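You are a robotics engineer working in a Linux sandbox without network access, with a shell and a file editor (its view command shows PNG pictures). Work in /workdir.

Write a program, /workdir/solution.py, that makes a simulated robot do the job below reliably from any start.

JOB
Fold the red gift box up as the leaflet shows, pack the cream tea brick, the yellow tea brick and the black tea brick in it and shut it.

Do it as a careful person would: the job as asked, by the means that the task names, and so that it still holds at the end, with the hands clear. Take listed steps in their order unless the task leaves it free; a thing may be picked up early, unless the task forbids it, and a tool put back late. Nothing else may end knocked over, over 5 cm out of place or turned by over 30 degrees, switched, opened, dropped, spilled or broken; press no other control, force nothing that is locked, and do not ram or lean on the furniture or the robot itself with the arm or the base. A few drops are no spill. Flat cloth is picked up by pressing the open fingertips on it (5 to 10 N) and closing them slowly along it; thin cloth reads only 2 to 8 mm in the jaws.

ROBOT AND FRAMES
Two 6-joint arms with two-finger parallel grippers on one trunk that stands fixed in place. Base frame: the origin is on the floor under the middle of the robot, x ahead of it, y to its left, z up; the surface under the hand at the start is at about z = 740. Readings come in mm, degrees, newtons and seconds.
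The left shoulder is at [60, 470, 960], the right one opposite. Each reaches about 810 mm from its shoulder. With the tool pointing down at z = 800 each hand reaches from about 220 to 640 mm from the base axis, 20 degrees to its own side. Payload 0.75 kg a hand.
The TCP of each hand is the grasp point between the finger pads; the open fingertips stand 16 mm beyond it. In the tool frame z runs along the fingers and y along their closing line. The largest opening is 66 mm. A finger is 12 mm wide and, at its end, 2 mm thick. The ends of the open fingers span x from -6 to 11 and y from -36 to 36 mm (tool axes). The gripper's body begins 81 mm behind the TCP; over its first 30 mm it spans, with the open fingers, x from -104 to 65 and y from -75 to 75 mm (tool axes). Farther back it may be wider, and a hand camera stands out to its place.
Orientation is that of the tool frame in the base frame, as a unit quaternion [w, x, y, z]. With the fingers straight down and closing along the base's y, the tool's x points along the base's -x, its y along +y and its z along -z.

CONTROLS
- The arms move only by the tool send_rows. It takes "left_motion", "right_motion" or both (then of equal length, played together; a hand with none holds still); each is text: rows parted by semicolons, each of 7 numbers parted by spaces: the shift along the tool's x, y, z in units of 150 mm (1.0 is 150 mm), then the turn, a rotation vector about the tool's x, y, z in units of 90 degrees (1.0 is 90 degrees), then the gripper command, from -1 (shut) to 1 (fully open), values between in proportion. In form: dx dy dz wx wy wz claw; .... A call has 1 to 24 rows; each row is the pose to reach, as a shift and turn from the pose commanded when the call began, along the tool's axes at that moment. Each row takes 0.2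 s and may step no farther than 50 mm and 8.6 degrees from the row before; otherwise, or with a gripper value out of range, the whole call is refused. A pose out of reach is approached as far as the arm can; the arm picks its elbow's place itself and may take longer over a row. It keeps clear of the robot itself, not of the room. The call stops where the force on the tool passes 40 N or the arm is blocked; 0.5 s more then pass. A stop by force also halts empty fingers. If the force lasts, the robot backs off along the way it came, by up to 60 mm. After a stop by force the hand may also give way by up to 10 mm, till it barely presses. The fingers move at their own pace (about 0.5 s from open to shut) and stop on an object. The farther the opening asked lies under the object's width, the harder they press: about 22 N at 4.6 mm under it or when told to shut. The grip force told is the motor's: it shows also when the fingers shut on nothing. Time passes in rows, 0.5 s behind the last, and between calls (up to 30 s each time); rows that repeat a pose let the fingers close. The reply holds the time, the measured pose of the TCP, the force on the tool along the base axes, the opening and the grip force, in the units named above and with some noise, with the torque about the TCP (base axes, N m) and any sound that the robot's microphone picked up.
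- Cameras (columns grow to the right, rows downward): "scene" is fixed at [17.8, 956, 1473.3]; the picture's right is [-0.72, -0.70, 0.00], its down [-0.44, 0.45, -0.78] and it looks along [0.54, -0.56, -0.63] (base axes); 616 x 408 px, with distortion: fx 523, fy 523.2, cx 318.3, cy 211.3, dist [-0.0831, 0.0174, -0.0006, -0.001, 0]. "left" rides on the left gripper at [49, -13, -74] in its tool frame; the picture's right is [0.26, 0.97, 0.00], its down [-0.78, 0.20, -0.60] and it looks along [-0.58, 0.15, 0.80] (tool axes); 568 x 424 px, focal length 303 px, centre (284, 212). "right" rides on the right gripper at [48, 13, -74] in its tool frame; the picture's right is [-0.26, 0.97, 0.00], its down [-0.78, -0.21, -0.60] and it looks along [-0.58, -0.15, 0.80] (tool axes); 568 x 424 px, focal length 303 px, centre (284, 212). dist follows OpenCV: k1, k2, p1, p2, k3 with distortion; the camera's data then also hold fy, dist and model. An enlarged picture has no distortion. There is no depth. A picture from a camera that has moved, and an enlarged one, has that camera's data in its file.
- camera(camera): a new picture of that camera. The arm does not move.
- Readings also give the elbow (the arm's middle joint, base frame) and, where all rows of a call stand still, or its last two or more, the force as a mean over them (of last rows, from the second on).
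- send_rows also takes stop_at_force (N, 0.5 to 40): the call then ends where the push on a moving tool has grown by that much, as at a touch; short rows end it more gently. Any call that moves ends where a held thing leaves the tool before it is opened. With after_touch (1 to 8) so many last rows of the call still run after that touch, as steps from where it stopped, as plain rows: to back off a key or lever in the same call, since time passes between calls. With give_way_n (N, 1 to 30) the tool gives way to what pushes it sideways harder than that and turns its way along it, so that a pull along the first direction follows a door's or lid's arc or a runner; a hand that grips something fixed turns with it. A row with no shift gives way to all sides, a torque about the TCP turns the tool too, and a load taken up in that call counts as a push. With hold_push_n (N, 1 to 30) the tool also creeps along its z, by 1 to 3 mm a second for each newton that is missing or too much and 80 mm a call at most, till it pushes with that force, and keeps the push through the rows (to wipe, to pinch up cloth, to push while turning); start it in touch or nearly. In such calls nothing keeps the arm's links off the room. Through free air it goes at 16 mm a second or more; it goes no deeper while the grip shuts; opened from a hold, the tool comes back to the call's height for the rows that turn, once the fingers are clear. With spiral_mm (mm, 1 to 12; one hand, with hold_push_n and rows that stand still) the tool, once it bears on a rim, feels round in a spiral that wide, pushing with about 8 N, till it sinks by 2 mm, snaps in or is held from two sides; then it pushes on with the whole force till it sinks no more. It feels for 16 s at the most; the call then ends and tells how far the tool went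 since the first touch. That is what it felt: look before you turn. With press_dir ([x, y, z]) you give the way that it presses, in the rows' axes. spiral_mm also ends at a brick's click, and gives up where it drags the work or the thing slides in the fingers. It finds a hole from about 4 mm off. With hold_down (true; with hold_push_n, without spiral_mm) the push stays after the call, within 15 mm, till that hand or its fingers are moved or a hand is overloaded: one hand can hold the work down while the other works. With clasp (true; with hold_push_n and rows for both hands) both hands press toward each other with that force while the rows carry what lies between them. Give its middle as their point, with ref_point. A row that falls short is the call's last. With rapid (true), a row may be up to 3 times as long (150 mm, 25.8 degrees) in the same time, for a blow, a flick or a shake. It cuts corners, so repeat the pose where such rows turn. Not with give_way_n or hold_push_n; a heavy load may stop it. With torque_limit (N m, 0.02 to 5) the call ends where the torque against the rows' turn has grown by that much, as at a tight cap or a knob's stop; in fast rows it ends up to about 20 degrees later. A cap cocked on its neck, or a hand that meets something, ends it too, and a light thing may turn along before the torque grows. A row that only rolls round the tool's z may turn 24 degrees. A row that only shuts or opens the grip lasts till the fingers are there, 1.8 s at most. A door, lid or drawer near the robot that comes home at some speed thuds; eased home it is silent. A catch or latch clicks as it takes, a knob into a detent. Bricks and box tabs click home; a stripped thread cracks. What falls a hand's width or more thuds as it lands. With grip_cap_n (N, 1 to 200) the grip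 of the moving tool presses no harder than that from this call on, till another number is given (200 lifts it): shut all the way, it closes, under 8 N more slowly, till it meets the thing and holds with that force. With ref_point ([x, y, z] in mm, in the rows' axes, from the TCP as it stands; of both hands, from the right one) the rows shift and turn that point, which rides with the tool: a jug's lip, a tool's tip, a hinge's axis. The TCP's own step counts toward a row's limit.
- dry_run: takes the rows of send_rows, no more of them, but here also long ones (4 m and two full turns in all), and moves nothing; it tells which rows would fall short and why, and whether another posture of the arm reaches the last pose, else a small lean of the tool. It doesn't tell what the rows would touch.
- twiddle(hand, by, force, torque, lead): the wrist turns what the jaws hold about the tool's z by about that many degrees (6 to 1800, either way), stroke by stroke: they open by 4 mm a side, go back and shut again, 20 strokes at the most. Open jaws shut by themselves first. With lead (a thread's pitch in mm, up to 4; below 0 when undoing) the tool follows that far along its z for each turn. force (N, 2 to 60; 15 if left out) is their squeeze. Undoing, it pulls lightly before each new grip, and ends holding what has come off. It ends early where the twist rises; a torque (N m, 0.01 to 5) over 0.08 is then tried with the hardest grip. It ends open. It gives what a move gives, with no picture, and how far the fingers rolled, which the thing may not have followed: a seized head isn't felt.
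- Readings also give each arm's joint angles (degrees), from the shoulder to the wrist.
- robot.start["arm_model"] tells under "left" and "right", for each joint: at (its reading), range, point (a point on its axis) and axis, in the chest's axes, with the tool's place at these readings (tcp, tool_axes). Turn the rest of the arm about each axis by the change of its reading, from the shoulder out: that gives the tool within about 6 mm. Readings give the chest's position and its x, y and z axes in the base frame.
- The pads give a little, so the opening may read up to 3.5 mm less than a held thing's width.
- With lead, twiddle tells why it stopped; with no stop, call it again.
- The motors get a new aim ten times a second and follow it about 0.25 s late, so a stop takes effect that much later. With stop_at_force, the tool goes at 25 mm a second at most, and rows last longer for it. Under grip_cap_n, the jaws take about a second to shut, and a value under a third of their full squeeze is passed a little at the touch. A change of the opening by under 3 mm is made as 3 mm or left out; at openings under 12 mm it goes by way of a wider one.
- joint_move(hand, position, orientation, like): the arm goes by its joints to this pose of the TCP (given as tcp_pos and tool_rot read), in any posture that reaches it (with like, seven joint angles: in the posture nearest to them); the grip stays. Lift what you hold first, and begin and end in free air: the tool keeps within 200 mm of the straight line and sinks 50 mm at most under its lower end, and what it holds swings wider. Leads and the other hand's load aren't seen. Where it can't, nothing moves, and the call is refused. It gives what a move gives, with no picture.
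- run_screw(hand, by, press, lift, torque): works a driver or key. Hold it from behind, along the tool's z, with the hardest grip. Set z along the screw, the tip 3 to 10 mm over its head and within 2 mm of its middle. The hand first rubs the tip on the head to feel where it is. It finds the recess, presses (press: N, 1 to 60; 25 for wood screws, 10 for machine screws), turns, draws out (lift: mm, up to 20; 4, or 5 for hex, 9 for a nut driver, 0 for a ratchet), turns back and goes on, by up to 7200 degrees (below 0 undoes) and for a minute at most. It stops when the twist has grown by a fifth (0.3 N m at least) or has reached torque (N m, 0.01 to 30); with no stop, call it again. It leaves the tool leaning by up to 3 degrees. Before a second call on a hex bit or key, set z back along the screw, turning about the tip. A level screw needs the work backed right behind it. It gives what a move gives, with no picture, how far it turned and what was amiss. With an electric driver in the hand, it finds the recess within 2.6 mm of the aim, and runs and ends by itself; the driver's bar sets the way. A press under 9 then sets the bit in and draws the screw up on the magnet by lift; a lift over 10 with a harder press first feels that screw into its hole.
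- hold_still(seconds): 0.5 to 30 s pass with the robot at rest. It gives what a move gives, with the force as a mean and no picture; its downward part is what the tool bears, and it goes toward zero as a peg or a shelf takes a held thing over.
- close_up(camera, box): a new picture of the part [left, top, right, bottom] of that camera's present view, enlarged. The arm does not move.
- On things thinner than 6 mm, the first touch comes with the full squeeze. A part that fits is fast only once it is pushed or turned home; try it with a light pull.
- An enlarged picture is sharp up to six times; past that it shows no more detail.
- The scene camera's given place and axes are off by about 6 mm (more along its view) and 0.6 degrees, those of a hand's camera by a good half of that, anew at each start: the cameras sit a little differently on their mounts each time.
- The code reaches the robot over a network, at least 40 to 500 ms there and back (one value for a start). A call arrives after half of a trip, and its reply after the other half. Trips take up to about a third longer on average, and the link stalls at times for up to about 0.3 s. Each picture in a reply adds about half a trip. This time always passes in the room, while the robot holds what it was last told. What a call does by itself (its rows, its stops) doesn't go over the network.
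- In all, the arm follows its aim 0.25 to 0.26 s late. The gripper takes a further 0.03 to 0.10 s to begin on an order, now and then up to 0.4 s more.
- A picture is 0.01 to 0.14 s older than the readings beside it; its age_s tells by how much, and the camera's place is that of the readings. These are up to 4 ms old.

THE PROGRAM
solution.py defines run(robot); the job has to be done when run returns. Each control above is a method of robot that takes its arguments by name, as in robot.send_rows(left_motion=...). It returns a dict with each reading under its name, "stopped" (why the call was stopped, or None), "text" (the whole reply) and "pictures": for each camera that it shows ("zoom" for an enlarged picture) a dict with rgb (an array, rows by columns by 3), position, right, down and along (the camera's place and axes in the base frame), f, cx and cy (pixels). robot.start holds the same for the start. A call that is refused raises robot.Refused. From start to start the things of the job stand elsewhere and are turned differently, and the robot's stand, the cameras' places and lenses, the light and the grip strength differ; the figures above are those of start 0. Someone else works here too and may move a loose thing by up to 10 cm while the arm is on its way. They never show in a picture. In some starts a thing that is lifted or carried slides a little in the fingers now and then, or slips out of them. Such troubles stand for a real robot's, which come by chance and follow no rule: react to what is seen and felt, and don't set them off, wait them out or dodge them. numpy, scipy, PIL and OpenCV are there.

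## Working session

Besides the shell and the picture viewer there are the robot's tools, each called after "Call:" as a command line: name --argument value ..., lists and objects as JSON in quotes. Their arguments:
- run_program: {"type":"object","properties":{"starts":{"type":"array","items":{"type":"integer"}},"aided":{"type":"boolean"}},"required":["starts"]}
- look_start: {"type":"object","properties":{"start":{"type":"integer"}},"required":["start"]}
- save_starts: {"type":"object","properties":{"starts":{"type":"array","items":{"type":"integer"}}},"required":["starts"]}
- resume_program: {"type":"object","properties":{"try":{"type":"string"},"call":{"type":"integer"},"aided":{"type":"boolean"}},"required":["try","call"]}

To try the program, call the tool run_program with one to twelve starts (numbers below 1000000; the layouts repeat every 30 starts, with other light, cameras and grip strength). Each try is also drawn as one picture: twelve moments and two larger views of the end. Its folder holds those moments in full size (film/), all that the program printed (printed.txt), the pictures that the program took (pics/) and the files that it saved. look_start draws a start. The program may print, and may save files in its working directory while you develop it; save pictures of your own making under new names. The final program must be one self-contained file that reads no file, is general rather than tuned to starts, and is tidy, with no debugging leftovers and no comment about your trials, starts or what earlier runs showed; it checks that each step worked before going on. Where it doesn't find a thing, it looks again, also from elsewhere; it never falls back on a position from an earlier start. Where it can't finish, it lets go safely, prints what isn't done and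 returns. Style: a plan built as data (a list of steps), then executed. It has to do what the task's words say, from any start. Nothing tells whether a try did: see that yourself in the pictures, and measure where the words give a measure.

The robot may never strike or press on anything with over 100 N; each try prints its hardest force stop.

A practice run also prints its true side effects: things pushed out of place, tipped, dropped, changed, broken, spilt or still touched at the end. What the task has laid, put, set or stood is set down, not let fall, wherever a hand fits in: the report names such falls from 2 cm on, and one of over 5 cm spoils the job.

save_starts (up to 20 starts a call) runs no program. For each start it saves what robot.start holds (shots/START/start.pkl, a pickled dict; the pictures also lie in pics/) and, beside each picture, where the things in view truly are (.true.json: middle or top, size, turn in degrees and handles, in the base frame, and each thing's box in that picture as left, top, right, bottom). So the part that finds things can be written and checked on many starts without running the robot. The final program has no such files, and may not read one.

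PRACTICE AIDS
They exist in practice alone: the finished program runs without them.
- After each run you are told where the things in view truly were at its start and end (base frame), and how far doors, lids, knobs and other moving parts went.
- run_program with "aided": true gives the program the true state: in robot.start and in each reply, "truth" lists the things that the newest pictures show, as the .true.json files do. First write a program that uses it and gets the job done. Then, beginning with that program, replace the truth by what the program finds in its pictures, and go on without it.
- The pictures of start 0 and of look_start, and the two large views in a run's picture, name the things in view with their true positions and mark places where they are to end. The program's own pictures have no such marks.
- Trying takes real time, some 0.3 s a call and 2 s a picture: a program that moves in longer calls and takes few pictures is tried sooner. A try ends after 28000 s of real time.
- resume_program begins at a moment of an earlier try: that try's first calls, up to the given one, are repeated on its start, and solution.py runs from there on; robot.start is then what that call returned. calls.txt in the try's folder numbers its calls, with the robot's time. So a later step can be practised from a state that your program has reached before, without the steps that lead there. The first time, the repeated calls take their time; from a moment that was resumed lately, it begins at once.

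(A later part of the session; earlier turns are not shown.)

```bash
cd /workdir; cat src/e_arm.py src/f_belief.py src/g_rig.py
```

```text
# ---------------------------------------------------------------- the arms

HANDS = ("left", "right")
FULL_OPENING = 66.0
JOINTS = [0, 1, 3, 4, 5, 6]
UPPER_ARM, FOREARM, HAND = np.array([59.55, 0, 300.0]), 300.0, 199.7
TOOL_AT_ZERO = np.array([[0.0, 0, 1], [0, 1, 0], [-1, 0, 0]])
TIP = np.array([3.2, 0.0, 16.0])                # the middle between the fingertips, in the tool frame


def from_reading(position, quaternion):
    w, x, y, z = quaternion
    return pose(Rotation.from_quat([x, y, z, w]).as_matrix(), position)


def spin(axis, degrees):
    """A turn about the x (0), y (1) or z (2) axis."""
    c, s = np.cos(np.radians(degrees)), np.sin(np.radians(degrees))
    i, j = (axis + 1) % 3, (axis + 2) % 3
    R = np.eye(3)
    R[i, i], R[i, j], R[j, i], R[j, j] = c, -s, s, c
    return R


def camera_mount(hand):
    side = 1 if hand == "left" else -1
    return pose(spin(2, -90 - 14.88 * side) @ spin(0, 36.6) @ spin(2, 180), (48.55, -12.9 * side, -74.8))


def finger_hull(side, opening):
    """The corners of one finger in the tool frame."""
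    rings = [(16, -1.7, 8.1, 0, 2), (-39, -21, 19.5, 5, 26), (-56, -28, 27, 7, 27), (-81, -22, 22, 9, 30)]
    return np.array([(x, side * (opening / 2 + y), z) for z, x0, x1, y0, y1 in rings for x in (x0, x1) for y in (y0, y1)])


def block(xs, ys, zs):
    return np.array([(x, y, z) for x in xs for y in ys for z in zs], float)


HAND_BLOCKS = [block((-36, 36), (-75, 75), (-112, -81)), block((34, 65), (-28, 28), (-92, -62)),
               block((-135, -75), (-25, 25), (-150, -92)), block((-80, 30), (-32, 32), (-215, -110))]


class Chain:
    """The six joints of one arm."""

    def __init__(self, hand, start):
        model = start["arm_model"][hand]
        self.mirror = -1 if hand == "left" else 1
        self.shoulder = np.add(start["chest position"], model["point"][1])
        self.range = np.array(model["range"])[JOINTS]

    def forward(self, q):
        """The tool's pose, and a point on each joint's axis with its direction."""
        m = self.mirror
        R1 = spin(2, m * q[0])
        R3 = R1 @ spin(1, q[1] + q[2] - 90)
        R4 = R3 @ spin(0, m * q[3])
        R5 = R4 @ spin(1, q[4])
        elbow = self.shoulder + R1 @ spin(1, q[1]) @ UPPER_ARM
        wrist = elbow + FOREARM * R3[:, 0]
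        return (pose(R5 @ spin(0, m * q[5]) @ TOOL_AT_ZERO, wrist + HAND * R5[:, 0]),
                np.array([self.shoulder, self.shoulder, elbow, wrist, wrist, wrist]),
                np.array([m * UP, R1[:, 1], R1[:, 1], m * R3[:, 0], R4[:, 1], m * R5[:, 0]]))

    def inverse(self, T):
        """The joint angles for a pose, elbow up and wrist bent down, and their least distance from a limit."""
        m, upper = self.mirror, np.linalg.norm(UPPER_ARM)
        wrist = T[:3, 3] - HAND * T[:3, 2] - self.shoulder
        far = np.linalg.norm(wrist)
        excess = max(far - upper - FOREARM, 0)
        bend = np.arccos(np.clip((far ** 2 - upper ** 2 - FOREARM ** 2) / (2 * upper * FOREARM), -1, 1))
        lean = np.arctan2(np.hypot(*wrist[:2]), wrist[2]) - np.arctan2(FOREARM * np.sin(bend), upper + FOREARM * np.cos(bend))
        crank = np.arctan2(UPPER_ARM[0], UPPER_ARM[2])
        q = np.degrees([m * np.arctan2(wrist[1], wrist[0]), lean - crank, bend + crank, 0, 0, 0])
        W = (spin(2, m * q[0]) @ spin(1, q[1] + q[2] - 90)).T @ T[:3, :3] @ TOOL_AT_ZERO.T
        q[3:] = np.degrees([m * np.arctan2(W[1, 0], -W[2, 0]), np.arccos(np.clip(W[0, 0], -1, 1)), m * np.arctan2(W[0, 1], W[0, 2])])
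        room = min((q - self.range[:, 0]).min(), (self.range[:, 1] - q).min(), np.degrees(bend) - 10 - excess, q[4] - 8)
        return q, float(room)

    def load(self, q):
        """The torque (N m) of the arm's weight on each joint."""
        T, points, directions = self.forward(q)
        torque = np.zeros(6)
        for middle, weight, joints in (((points[1] + points[2]) / 2, 8.8, 2), ((points[2] + points[3]) / 2, 8.8, 4),
                                       ((points[3] + T[:3, 3]) / 2 - 12 * T[:3, 0], 9.8, 6)):
            lever = middle - points[:joints]
            torque[:joints] += weight * (lever[:, 0] * directions[:joints, 1] - lever[:, 1] * directions[:joints, 0]) / 1000
        return torque

    def hulls(self, q, opening):
        """Convex parts that enclose the arm; the first two are the fingers."""
        T, points, directions = self.forward(q)
        parts = [apply(T, part) for part in [finger_hull(1, opening), finger_hull(-1, opening)] + HAND_BLOCKS]
        for a, b in ((points[1], points[2]), (points[2], points[3])):
            link = pose(axes(b - a, directions[1]), a)
            parts.append(apply(link, block((-45, 45), (-50, 50), (-40, np.linalg.norm(b - a) + 30))))
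        return parts


# ---------------------------------------------------------------- what is known

FOLDS = [name for name in PANELS if name != "floor"]


def carries(fold, name):
    return name is not None and (name == fold or carries(fold, PANELS[name].parent))


CARRIES = np.array([[carries(fold, name) for fold in FOLDS] for name in PANELS], float)


def turn_effect(point, axis):
    """What one degree about an axis does to all points, as a shift at the origin and a turn."""
    turn = np.radians(axis)
    return np.r_[np.cross(point, turn), turn]


def pose_effects(T):
    return np.column_stack([np.r_[a, 0, 0, 0] for a in T[:3, :3].T] + [turn_effect(T[:3, 3], a) for a in T[:3, :3].T])


class Belief:
    """A Kalman filter over the errors of arms and cameras, the box's pose and its fold angles."""

    GIVING = [1, 2, 4]

    def __init__(self, chains, table):
        spreads = {"scene": [6, 6, 10, 0.6, 0.6, 0.6], "table": [3], "box": [0] * 6, "folds": [0] * len(FOLDS)}
        for hand in HANDS:
            spreads[hand + " joints"] = [2, 1, 1, 3, 3, 3]
            spreads[hand + " give"] = [0.04, 0.06, 0.2]
            spreads[hand + " mount"] = [2.5, 2.5, 3.5, 0.35, 0.35, 0.35]
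        ends = np.cumsum([len(s) for s in spreads.values()])
        self.at = {name: np.arange(end - len(s), end) for (name, s), end in zip(spreads.items(), ends)}
        self.P = np.diag(np.concatenate(list(spreads.values())) ** 2.0)
        self.x = np.zeros(len(self.P))
        self.x[self.at["table"]] = table
        self.chains = chains

    @property
    def table(self):
        return float(self.x[self.at["table"]][0])

    @property
    def box(self):
        x, y, yaw, lift, roll, pitch = self.x[self.at["box"]]
        return flat(x, y, yaw, self.table + lift) @ pose(spin(0, roll) @ spin(1, pitch))

    @property
    def angles(self):
        return dict(zip(FOLDS, self.x[self.at["folds"]]))

    def spread(self, fold):
        k = self.at["folds"][FOLDS.index(fold)]
        return float(np.sqrt(self.P[k, k]))

    def reset(self, index, value, spread):
        self.x[index] = value
        self.P[index, :] = self.P[:, index] = 0
        self.P[index, index] = np.square(spread)

    def set_box(self, T, shift, turn):
        self.reset(self.at["box"], [T[0, 3], T[1, 3], yaw_of(T), 0, 0, 0], [shift, shift, turn, 0.05, 0.02, 0.02])

    def set_fold(self, fold, angle, spread):
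        self.reset(self.at["folds"][FOLDS.index(fold)], angle, spread)

    def joint_error(self, hand, q):
        error = self.x[self.at[hand + " joints"]].copy()
        error[self.GIVING] += self.x[self.at[hand + " give"]] * self.extra_load(hand, q)
        return error

    def extra_load(self, hand, q):
        return self.chains[hand].load(q)[self.GIVING] - [9, 4, 0]

    def tool(self, hand, q):
        """Where the tool truly is when its joints read q."""
        return self.chains[hand].forward(q + self.joint_error(hand, q))[0]

    def camera(self, view):
        """The true pose of a picture's camera, and how each unknown moves it."""
        effects = np.zeros((6, len(self.x)))
        if view.name == "scene":
            T = view.read @ twist(self.x[self.at["scene"]])
            effects[:, self.at["scene"]] = pose_effects(T)
            return T, effects
        hand, chain = view.name, self.chains[view.name]
        q = chain.inverse(view.read @ inv(camera_mount(hand)))[0]
        tool, points, directions = chain.forward(q + self.joint_error(hand, q))
        T = tool @ camera_mount(hand) @ twist(self.x[self.at[hand + " mount"]])
        joints = np.column_stack([turn_effect(p, d) for p, d in zip(points, directions)])
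        effects[:, self.at[hand + " joints"]] = joints
        effects[:, self.at[hand + " give"]] = joints[:, self.GIVING] * self.extra_load(hand, q)
        effects[:, self.at[hand + " mount"]] = pose_effects(T)
        return T, effects

    @staticmethod
    def levers(view, camera, points, normal):
        """Pixels of points, and how far a shift and a turn of them moves each along its normal in the picture."""
        seen = apply(inv(camera), points)
        pull = normal * view.f / seen[:, 2:]
        pull = np.c_[pull, -np.sum(pull * seen[:, :2], 1) / seen[:, 2]] @ camera[:3, :3].T
        return view.project(seen), np.c_[pull, np.cross(points, pull)]

    def rim_misses(self, view, wobble, match):
        """How far (pixels) matched rim points lie off their targets, and the slopes of that."""
        points, owners, normal, target = match
        camera, effects = self.camera(view)
        camera, box, poses = camera @ twist(wobble), self.box, panel_poses(self.angles)
        pixels, levers = self.levers(view, camera, apply(box, place_points(poses, points, owners)), normal)
        effects = -effects
        effects[2, self.at["table"]] = 1
        effects[:, self.at["box"]] = pose_effects(flat(*box[:2, 3], 0, box[2, 3]))[:, [0, 1, 5, 2, 3, 4]]
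        effects[:, self.at["box"][4:]] = pose_effects(box)[:, 3:5]
        creases = [(box @ poses[fold], PANELS[fold]) for fold in FOLDS]
        effects[:, self.at["folds"]] = np.column_stack([turn_effect(apply(T, p.pivot), T[:3, :3] @ p.axis) for T, p in creases])
        slopes = levers @ effects
        slopes[:, self.at["folds"]] *= CARRIES[owners]
        return np.sum((pixels - target) * normal, 1), slopes, -levers @ pose_effects(camera)

    def see_box(self, views, reaches=(28, 28, 20, 14, 9, 6, 4, 3)):
        """Takes in pictures of the box; returns the share of the rim in sight that is where the model puts it."""
        n, mean = len(self.x), self.x.copy()
        wobble = np.tile([0.4, 0.4, 0.4, 0.08, 0.08, 0.08], len(views))
        prior = linalg.block_diag(self.P, np.diag(wobble ** 2))
        values, vectors = np.linalg.eigh(prior)
        root = vectors * np.sqrt(np.maximum(values, 0))
        z, matches = np.zeros(len(prior)), []
        for reach in reaches:
            for turn in range(3):
                shift = root @ z
                self.x = mean + shift[:n]
                wobbles = shift[n:].reshape(-1, 6)
                if turn == 0:
                    matches = [match_rim(view, inv(self.box) @ self.camera(view)[0] @ twist(w), self.angles, reach)
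                               for view, w in zip(views, wobbles)]
                H, g, misses = np.eye(len(z)), z.copy(), []
                for k, view in enumerate(views):
                    miss, slopes, own = self.rim_misses(view, wobbles[k], matches[k][0])
                    J = slopes @ root[:n] + own @ root[n + 6 * k:n + 6 * k + 6]
                    width = np.clip(np.linalg.norm(J, axis=1), 0.8, max(reach / 4, 0.8))
                    weight = 1 / (1 + (miss / width) ** 2) ** 2 / (1.5 * width) ** 2
                    H += J.T @ (weight[:, None] * J)
                    g += J.T @ (weight * miss)
                    misses.append(miss)
                z = z - np.linalg.solve(H, g)
        self.x = mean + (root @ z)[:n]
        self.P = root[:n] @ np.linalg.solve(H, root[:n].T)
        tried, met = np.zeros(len(PANELS)), np.zeros(len(PANELS))
        for (match, sought), miss in zip(matches, misses):
            tried += np.bincount(sought, minlength=len(PANELS))
            met += np.bincount(match[1][np.abs(miss) < 1.5], minlength=len(PANELS))
        return met, tried

    def update(self, miss, slopes, noise):
        gain = np.linalg.solve(slopes @ self.P @ slopes.T + np.diag(np.square(noise)), slopes @ self.P).T
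        self.x = self.x - gain @ miss
        self.P = self.P - gain @ slopes @ self.P

    def see_fingers(self, view):
        """Finds how the camera sits on its mount from the outline of the open fingers."""
        index = self.at[view.name + " mount"]
        edges = [((-1.68, 33, 15.9), (-0.349, 0.094, -1), np.arange(3, 45, 2.0)), ((-1.68, 33, 15.9), (1, 0, 0), np.arange(2, 9.0)),
                 ((8.14, 35, 15.9), (0.206, 0.419, -1), np.arange(3, 36, 1.5))]
        rows = np.array([np.array([np.add(a, np.multiply(s, d)), d, (2, 42, -5)]) * [1, side, 1]
                         for side in (1, -1) for a, d, steps in edges for s in steps])
        points, along, core = rows[:, 0], rows[:, 1], rows[:, 2]
        mean, P, brightness = self.x.copy(), self.P.copy(), view.smooth.max(2)
        for reach in (22, 22, 12, 6, 3, 3):
            camera = camera_mount(view.name) @ twist(self.x[index])
            pixels, ahead, middle = (view.project(apply(inv(camera), p)) for p in (points, points + along, core))
            normal = (ahead - pixels)[:, ::-1] * [1, -1]
            normal *= np.sign(np.sum((pixels - middle) * normal, 1, keepdims=True)) / np.linalg.norm(normal, axis=1, keepdims=True)
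            steps = np.arange(-reach - 0.5, reach + 0.51, 0.25)
            profile = view.sample(brightness, pixels[:, None] + steps[:, None] * normal[:, None])
            rise = profile[:, 4:] - profile[:, :-4]
            miss = -steps[2:-2][np.argmax(rise / (profile[:, :-4] + 30) ** 0.3, 1)]
            slopes = np.zeros((len(miss), len(mean)))
            slopes[:, index] = -self.levers(view, camera, points, normal)[1] @ pose_effects(camera)
            noise = np.maximum(reach / 3, 1.5) * (1 + (4 * miss / reach) ** 2) + 100 * (rise.max(1) < 4)
            before = miss + slopes @ (mean - self.x)
            self.x, self.P = mean.copy(), P.copy()
            self.update(before, slopes, noise)
        return float(np.mean(np.abs(miss) < 1))


# ---------------------------------------------------------------- moving

class Trouble(Exception):
    """A step that cannot be done."""


SAG = np.array([0, 0.16, 0.06, 0.6, 0.1, 2.0])              # degrees for each N m of the arm's weight
SOFTNESS = np.array([0.15, 0.2, 0.14, 0.5, 0.2, 2.0])       # degrees for each N m from outside
STICTION = np.array([0.14, 0.45, 0.14, 0.14, 0.22, 0.16])   # degrees by which a joint trails without load
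STICTION_LOAD = np.array([0, 0.075, 0.06, 0, 0, 0])


class Arm:
    """Turns wanted true poses into aims that allow for the arm's errors, sag and friction."""

    def __init__(self, hand, chain, belief, start):
        self.hand, self.chain, self.belief = hand, chain, belief
        self.opening = FULL_OPENING
        self.bias = np.zeros(6)
        self.note(start)
        self.rest()

    def rest(self):
        """After a stop the robot's aim is the pose that it reads."""
        self.aim, self.sent, self.way = self.chain.forward(self.q)[0], self.q.copy(), np.zeros(6)

    def note(self, reply):
        hand = self.hand
        self.q = self.chain.inverse(from_reading(reply[hand + "_tcp_pos"], reply[hand + "_tool_rot"]))[0]
        self.width = reply[hand + "_gripper_width"]
        self.force = np.array(reply[hand + "_wrist_force"])

    @property
    def tool(self):
        return self.belief.tool(self.hand, self.q)

    @property
    def tip(self):
        return apply(self.tool, TIP)

    def hulls(self):
        return self.chain.hulls(self.q + self.belief.joint_error(self.hand, self.q), self.width)

    def reading_for(self, T):
        q, room = self.chain.inverse(T)
        if room < -4:
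            raise Trouble(f"the {self.hand} hand does not reach {np.round(T[:3, 3])}")
        return q - self.belief.joint_error(self.hand, q)

    def aims(self, readings, pushes):
        """The poses to ask for so that the joints pass through these readings, pushing with these forces."""
        out, last = [], self.sent
        for q, push in zip(readings, pushes):
            load = self.chain.load(q)
            self.way = np.clip(self.way + (q - last) / 0.06, -1, 1)
            asked = q - SAG * load - self.bias + self.way * (STICTION + STICTION_LOAD * np.abs(load))
            if push is not None:
                T, points, directions = self.chain.forward(q)
                asked += SOFTNESS * (np.cross(directions, apply(T, TIP) - points) @ push) / 1000
            out.append(self.chain.forward(asked)[0])
            last = q
        self.sent = last
        return out


def spaced(start, poses, speed):
    """Poses from start through the given ones, at most `speed` mm (a degree counts as 4 mm) apart."""
    out = []
    for end in poses:
        step = untwist(inv(start) @ end)
        count = max(int(np.ceil(max(np.linalg.norm(step[:3]), 4 * np.linalg.norm(step[3:])) / speed)), 1)
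        out += [blend(start, end, (k + 1) / count) for k in range(count)]
        start = end
    return out


class Rig:
    """The robot: moves in true poses, and pictures that feed the belief."""

    def __init__(self, robot):
        self.robot = robot
        chains = {hand: Chain(hand, robot.start) for hand in HANDS}
        self.belief = Belief(chains, 740.0)
        self.arms = {hand: Arm(hand, chains[hand], self.belief, robot.start) for hand in HANDS}
        self.sounds = []

    def note(self, reply):
        for arm in self.arms.values():
            arm.note(reply)
        self.sounds += [line for line in reply["text"].splitlines() if "sound" in line or "heard" in line]

    def play(self, tracks, **options):
        """Sends, for each hand, rows of (aim, opening)."""
        count = max(len(track) for track in tracks.values())
        rows = {hand: [] for hand in tracks}
        last = {hand: self.arms[hand].aim for hand in tracks}
        for k in range(count):
            now = {hand: track[min(k, len(track) - 1)] for hand, track in tracks.items()}
            steps = np.array([untwist(inv(last[hand]) @ now[hand][0]) for hand in tracks])
            parts = int(max(np.linalg.norm(steps[:, :3], axis=1).max() / 48, np.linalg.norm(steps[:, 3:], axis=1).max() / 8)) + 1
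            for hand, (aim, opening) in now.items():
                rows[hand] += [(blend(last[hand], aim, (j + 1) / parts), opening) for j in range(parts)]
                last[hand] = aim
        for first in range(0, len(rows[hand]), 20):
            texts = {}
            for hand in tracks:
                arm, batch = self.arms[hand], rows[hand][first:first + 20]
                numbers = [np.r_[untwist(inv(arm.aim) @ aim) / ([150] * 3 + [90] * 3), 2 * opening / FULL_OPENING - 1]
                           for aim, opening in batch]
                texts[hand + "_motion"] = "; ".join(" ".join(f"{v:.6f}" for v in row) for row in numbers)
                arm.aim, arm.opening = batch[-1]
            reply = self.robot.send_rows(**texts, **options)
            self.note(reply)
            if reply["stopped"]:
                for hand in tracks:
                    self.arms[hand].rest()
                return reply["stopped"]
        return None

    def track(self, hand, poses, opening=None, push=None, speed=12.0):
        """Rows through these true poses; opening and push may be given for each pose."""
        arm, readings, openings, pushes = self.arms[hand], [], [], []
        start, was = self.belief.tool(hand, arm.sent), arm.opening
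        for k, end in enumerate(poses):
            wanted = was if opening is None else opening[k] if np.ndim(opening) else opening
            part = spaced(start, [end], speed)
            readings += [arm.reading_for(T) for T in part]
            openings += list(np.linspace(was, wanted, len(part) + 1)[1:])
            pushes += [push[k] if np.ndim(push) == 2 else push] * len(part)
            start, was = end, wanted
        return list(zip(arm.aims(readings, pushes), np.clip(openings, 0, FULL_OPENING)))

    def go(self, hand, *poses, cap=None, **how):
        return self.play({hand: self.track(hand, poses, **how)}, **({} if cap is None else {"grip_cap_n": cap}))

    def stiffness(self, hand):
        """The force (N) that each mm of lag of the fingertips stands for."""
        T, points, directions = self.arms[hand].chain.forward(self.arms[hand].q)
        J = np.cross(directions, apply(T, TIP) - points)
        return np.linalg.inv(J.T @ (np.radians(SOFTNESS)[:, None] * J) / 1000 + 0.1 * np.eye(3))

    def force_through(self, hand, poses, pushes, limit=24.0, every=4, within=1.5, **how):
        """Follows poses against a load: what the tips lag behind is added to the expected pushes."""
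        arm, extra = self.arms[hand], np.zeros(3)
        pushes = np.broadcast_to(pushes, (len(poses), 3))
        parts = [range(k, min(k + every, len(poses))) for k in range(0, len(poses), every)]
        for n, part in enumerate(parts + [[len(poses) - 1]] * 4):
            wanted = np.array([pushes[k] + extra for k in part])
            wanted *= np.minimum(1, limit / (np.linalg.norm(wanted, axis=1, keepdims=True) + 1e-9))
            if self.go(hand, *[poses[k] for k in part], push=wanted, **how):
                break
            lag = apply(poses[part[-1]], TIP) - arm.tip
            if n >= len(parts) - 1 and (np.linalg.norm(lag) < within or n >= len(parts) and np.linalg.norm(wanted[-1]) > limit - 0.1):
                break
            extra = wanted[-1] - pushes[part[-1]] + self.stiffness(hand) @ lag
        return wanted[-1]

    def settle(self, hand, within=1.0, tries=3):
        """In free air: trims the aim till the fingertips are where they were sent."""
        arm = self.arms[hand]
        for _ in range(tries):
            if np.linalg.norm(arm.tip - apply(self.belief.tool(hand, arm.sent), TIP)) < within:
                break
            error = arm.q - arm.sent
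            overshot = error * arm.way > 0
            arm.bias += np.clip(error, -0.5, 0.5) * (np.abs(error) > 0.06)
            arm.way = np.where(overshot & (np.abs(error) > 0.12), -np.sign(error), arm.way)
            self.play({hand: [(aim, arm.opening) for aim in arm.aims([arm.sent], [None])]})

    def swing(self, hand, goal, opening=None):
        """Goes by the joints from the present pose to another."""
        arm = self.arms[hand]
        start, end = arm.sent, arm.reading_for(goal)
        count = int(np.max(np.abs(end - start) / [4.5, 4.5, 4.5, 7, 7, 7.5])) + 2
        ease = (1 - np.cos(np.linspace(0, np.pi, count + 1)[1:])) / 4 + np.linspace(0, 0.5, count + 1)[1:]
        aims = arm.aims([start + s * (end - start) for s in ease], [None] * count)
        self.play({hand: [(aim, arm.opening if opening is None else opening) for aim in aims]})

    def view(self, name):
        view = View(name, self.robot.camera(camera=name)["pictures"][name])
        view.hide(self.belief.camera(view)[0], [part for hand, arm in self.arms.items()
                                                for part in arm.hulls()[:2 if hand == name else None]])
        return view
```

```bash
cd /workdir; cat src/n_dbg.py src/x_1.py src/x_2.py dv.py sn.py
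```

```text
import pickle,os,sys
from PIL import Image
np.set_printoptions(precision=1,suppress=True,linewidth=200)
TN={'front':'front wall','top':'wall top','inner':'inner wall','back':'back wall','flap':'lid flap','left wing':'left lid wing','right wing':'right lid wing'}
class Spy:
    """counts calls, remembers the truth"""
    def __init__(s,robot,n=0): s.r=robot; s.n=n; s.start=robot.start; s.Refused=robot.Refused; s.truth={}; s.keep(robot.start); s.log=[]
    def keep(s,r):
        s.fresh=set()
        for t in r.get('truth') or []:
            if t['name']!='tea brick': s.truth[t['name']]=t; s.fresh.add(t['name'])
        s.bricks=[t for t in r.get('truth') or [] if t['name']=='tea brick']
        if 'clock' in r: s.clock=r['clock']
    def __getattr__(s,name):
        def call(**k):
            s.n+=1
            r=getattr(s.r,name)(**k); s.keep(r); s.last=r
            extra=[l for l in r['text'].splitlines() if not l.startswith(('clock','left_','right_','chest','left joints','right joints')) and 'times; it' not in l and 'stops so far' not in l]
            if extra and name not in('camera','close_up'): print('   [%d]'%s.n,extra)
            return r
        return call
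    def angles(s):
        return {f:s.truth['red gift box '+TN.get(f,f)]['now'] for f in FOLDS if 'red gift box '+TN.get(f,f) in s.fresh}
    def show(s,tag=''):
        b=s.truth['red gift box']
        print('[%d %.0fs]'%(s.n,s.clock),tag,'box',[int(a) for a in b['centre']],int(b['yaw']),'tilt',b['tilt'],' '.join('%s=%d'%(''.join(w[0] for w in f.split()) if ' ' in f else f,a) for f,a in s.angles().items() if abs(a)>.5))
def save(rig,tag):
    r=rig.robot; rig.robot=None
    pickle.dump((r.n,rig),open(f'ck_{r.n}.pkl','wb')) if False else pickle.dump((r.n,{k:v for k,v in rig.__dict__.items() if k not in('belief','arms')},{k:v for k,v in rig.belief.__dict__.items() if k!='chains'},{h:{k:v for k,v in a.__dict__.items() if k not in('chain','belief')} for h,a in rig.arms.items()},{h:a.chain.__dict__ for h,a in rig.arms.items()}),open(f'ck_{r.n}.pkl','wb'))
    rig.robot=r; print('checkpoint',tag,'call',r.n)
def load(robot,path):
    n,rd,bd,ad,cd=pickle.load(open('/workdir/runs/'+path,'rb'))
    rig=Rig.__new__(Rig); rig.__dict__.update(rd); rig.robot=Spy(robot,n)
    ch={}
    for h in HANDS: ch[h]=Chain.__new__(Chain); ch[h].__dict__.update(cd[h])
    rig.belief=Belief.__new__(Belief); rig.belief.__dict__.update(bd); rig.belief.chains=ch; rig.arms={}
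    for h in HANDS:
        a=Arm.__new__(Arm); a.__dict__.update(ad[h]); a.chain=ch[h]; a.belief=rig.belief; rig.arms[h]=a
    return rig
def snap(rig,tag,at=(0,0,20),size=170):
    """scene close-up round a point of the box frame; prints the truth"""
    if not hasattr(rig,'scene'): return
    v=View('scene',rig.scene); P=apply(inv(v.read),apply(rig.belief.box,at)); u=v.project(P); w=size*v.f[0]/P[2]
    w=max(w,52); box=[int(max(u[0]-w,0)),int(max(u[1]-w*.66,0)),int(min(u[0]+w,v.width)),int(min(u[1]+w*.66,v.height))]
    im=np.ascontiguousarray(rig.robot.close_up(camera='scene',box=box)['pictures']['zoom']['rgb'])
    im=np.uint8(255*np.clip(im/np.percentile(im,99),0,1)**.7)
    cv2.putText(im,'%d %s'%(rig.robot.n,tag),(4,18),0,.6,(255,255,0),2); Image.fromarray(im).save('snap_%04d.jpg'%rig.robot.n)
    rig.robot.show(tag)
def overlay(rig,view,tag=''):
    be=rig.belief; C=inv(be.box)@be.camera(view)[0]; im=np.uint8(255*np.clip(view.rgb/np.percentile(view.rgb,99),0,1)**.7)
    (pts,own,nrm,tg),_=match_rim(view,C,be.angles,3); poses=panel_poses(be.angles)
    for n,P in PANELS.items():
        X=apply(inv(C)@poses[n],np.c_[P.outline,np.full(len(P.outline),MID)])
        if X[:,2].min()>10: cv2.polylines(im,[np.int32(view.project(X)*16)],True,(0,255,255),1,cv2.LINE_AA,4)
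    for t in tg: im[int(np.clip(t[1]+.5,0,view.height-1)),int(np.clip(t[0]+.5,0,view.width-1))]=(255,255,0)
    cv2.putText(im,'%d %s %s'%(rig.robot.n,view.name,tag),(4,18),0,.6,(255,255,0),2); Image.fromarray(im).save('snap_%04d%s.jpg'%(rig.robot.n,view.name[0]))
def hand_pose(tip,z,y):
    R=axes(z,y); return pose(R,np.asarray(tip)-R@TIP)
def best(rig,hand,T):
    F=T@about(TIP,UP,180)
    return max((T,F),key=lambda A:min(rig.arms[hand].chain.inverse(A)[1],20)-abs(rig.arms[hand].chain.inverse(A)[0][5])/20)
def look_pose(rig,hand,target,far,lean,roll):
    ch=rig.arms[hand].chain; out=unit(np.r_[(target-ch.shoulder)[:2],0]); side=np.cross(UP,out)
    R=rot(side,-lean[0])@rot(out,lean[1])@rot(UP,roll)@axes(-UP,side)
    sight=R@unit([-.4,0,.9])
    return pose(R,target-far*sight-R@camera_mount(hand)[:3,3])
def lift(T,z): return pose(None,z*UP)@T
def st(rig,h,tag=''):
    a=rig.arms[h]; B=inv(rig.belief.box); print(' ',tag,h[0],apply(B@a.tool,TIP+[0,a.width/2,0]),apply(B@a.tool,TIP-[0,a.width/2,0]),'w',a.width,'F',a.force.round(),'g',rig.robot.last.get(h+'_finger_force'),ang(rig))
def ang(rig):
    b=rig.robot.truth['red gift box']
    now=rig.robot.angles(); old=LASTANG.copy(); LASTANG.update({f:a for f,a in now.items() if abs(a-old.get(f,0))>.9})
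    return '| %s t%s '%([int(c) for c in b['centre'][:2]],b['tilt'])+' '.join('%s=%.0f'%(''.join(w[0] for w in f.split()) if ' ' in f else f,a) for f,a in now.items() if abs(a-old.get(f,0))>.9)
LASTANG={}
def true_box(rig):
    b=rig.robot.truth['red gift box']; rig.belief.set_box(flat(*b['centre'][:2],b['yaw']),1,1); B=rig.belief.box
    return B,B[:3,0],B[:3,1]
def run(robot):
    robot=Spy(robot); rig=Rig(robot); be=rig.belief; rig.scene=robot.start['pictures']['scene']
    b=robot.truth['red gift box']; be.set_box(flat(*b['centre'][:2],b['yaw']),5,2); be.reset(be.at['table'],740,1)
    for h in HANDS:
        be.see_fingers(View(h,robot.start['pictures'][h]))
        arm=rig.arms[h]; T=pose(axes(-UP,[0,1,0]),[300,330*(1 if h=='left' else -1),1000]); x,y,z,w=Rotation.from_matrix(T[:3,:3]).as_quat()
        rig.note(robot.joint_move(hand=h,position=T[:3,3].tolist(),orientation=[w,x,y,z])); arm.aim=T; arm.sent=arm.q.copy()
    for h in HANDS:
        arm=rig.arms[h]; home=be.tool(h,arm.sent)
        for at,far,lean,roll in [((0,30),320,(0,0),0),((0,0),260,(20,0),80),((0,40),230,(20,-25),0),((0,0),260,(20,0),-80),((0,0),220,(10,25),0)]:
            T=look_pose(rig,h,apply(be.box,[*at,0]),far,lean,roll)
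            if arm.chain.inverse(T)[1]<3: print('skip'); continue
            rig.swing(h,T); e0=arm.tip-apply(T,TIP); eq=arm.q-arm.sent; rig.settle(h); e1=arm.tip-apply(T,TIP)
            v=rig.view(h); met,tried=be.see_box([v]); print(h,robot.n,met.sum(),tried.sum(),e0,e1,'cal',arm.tip-apply(T,TIP)-e1,eq.round(2).tolist())
        rig.swing(h,home)
    save(rig,'calibrated')
    # touch tests
    for h,at in (('left',(-60,20,3)),('right',(0,-20,3))):
        arm=rig.arms[h]; B=be.box; home=be.tool(h,arm.sent)
        out=unit(np.r_[(B[:3,3]-arm.chain.shoulder)[:2],0])
        T=best(rig,h,hand_pose(apply(B,at),-UP+.45*out,np.cross(UP,out)))
        rig.swing(h,pose(None,60*UP)@T,opening=0); rig.go(h,pose(None,8*UP)@T); print(apply(inv(B),arm.tip),arm.force)
        for f in (0,2,5,10,15):
            rig.go(h,T,push=-f*UP); print(f,apply(inv(B),arm.tip),arm.force)
        rig.go(h,pose(None,60*UP)@T); rig.swing(h,home,opening=66)
def run(robot):
    rig=load(robot,'041_start12/ck_351.pkl'); be=rig.belief
    snap(rig,'pre',(0,100,20),220); B=sync(rig)
    tip2(rig,'right','left side',35*np.sign(PANELS['left side'].axis[1]),[('lid',29,(45,130,1),0)]); snap(rig,'tipped',(0,100,20),220); sync(rig)
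    save(rig,'tipped')
    for h,o,s in (('right','left',-1),('left','right',1)):
        name=o+' wing'; P=PANELS[name]; along=(175-P.pivot[1])*P.axis[1]
        park(rig,o); sweep4(rig,h,name,160,27,[(-s*u,172,1) for u in (15,35)],[90+90*s+d for d in (-20,0,20)],along); snap(rig,'swept',(0,150,0),200); sync(rig)
    save(rig,'wings')
from dev import *
exec(open('/workdir/src/n_dbg.py').read()); exec(open('/workdir/src/n_exp.py').read())
class FakeR:
    start={}; Refused=Exception
def offline(path): return load(FakeR(),path)
# mosaic of snaps of the last run: sn.py [first [last [cols [scale]]]]
from dev import *
run=os.environ.get('RUN'); run=glob.glob('/workdir/runs/'+run+'*')[0] if run else lastrun()
a=[float(x) for x in sys.argv[1:]]+[0,9999,3,.8][len(sys.argv)-1:]
fs=[f for f in sorted(glob.glob(run+'/snap_*.jpg')) if a[0]<=int(os.path.basename(f)[5:9])<=a[1]]
mosaic([np.asarray(Image.open(f)) for f in fs],int(a[2]),scale=a[3]); print(len(fs))
```

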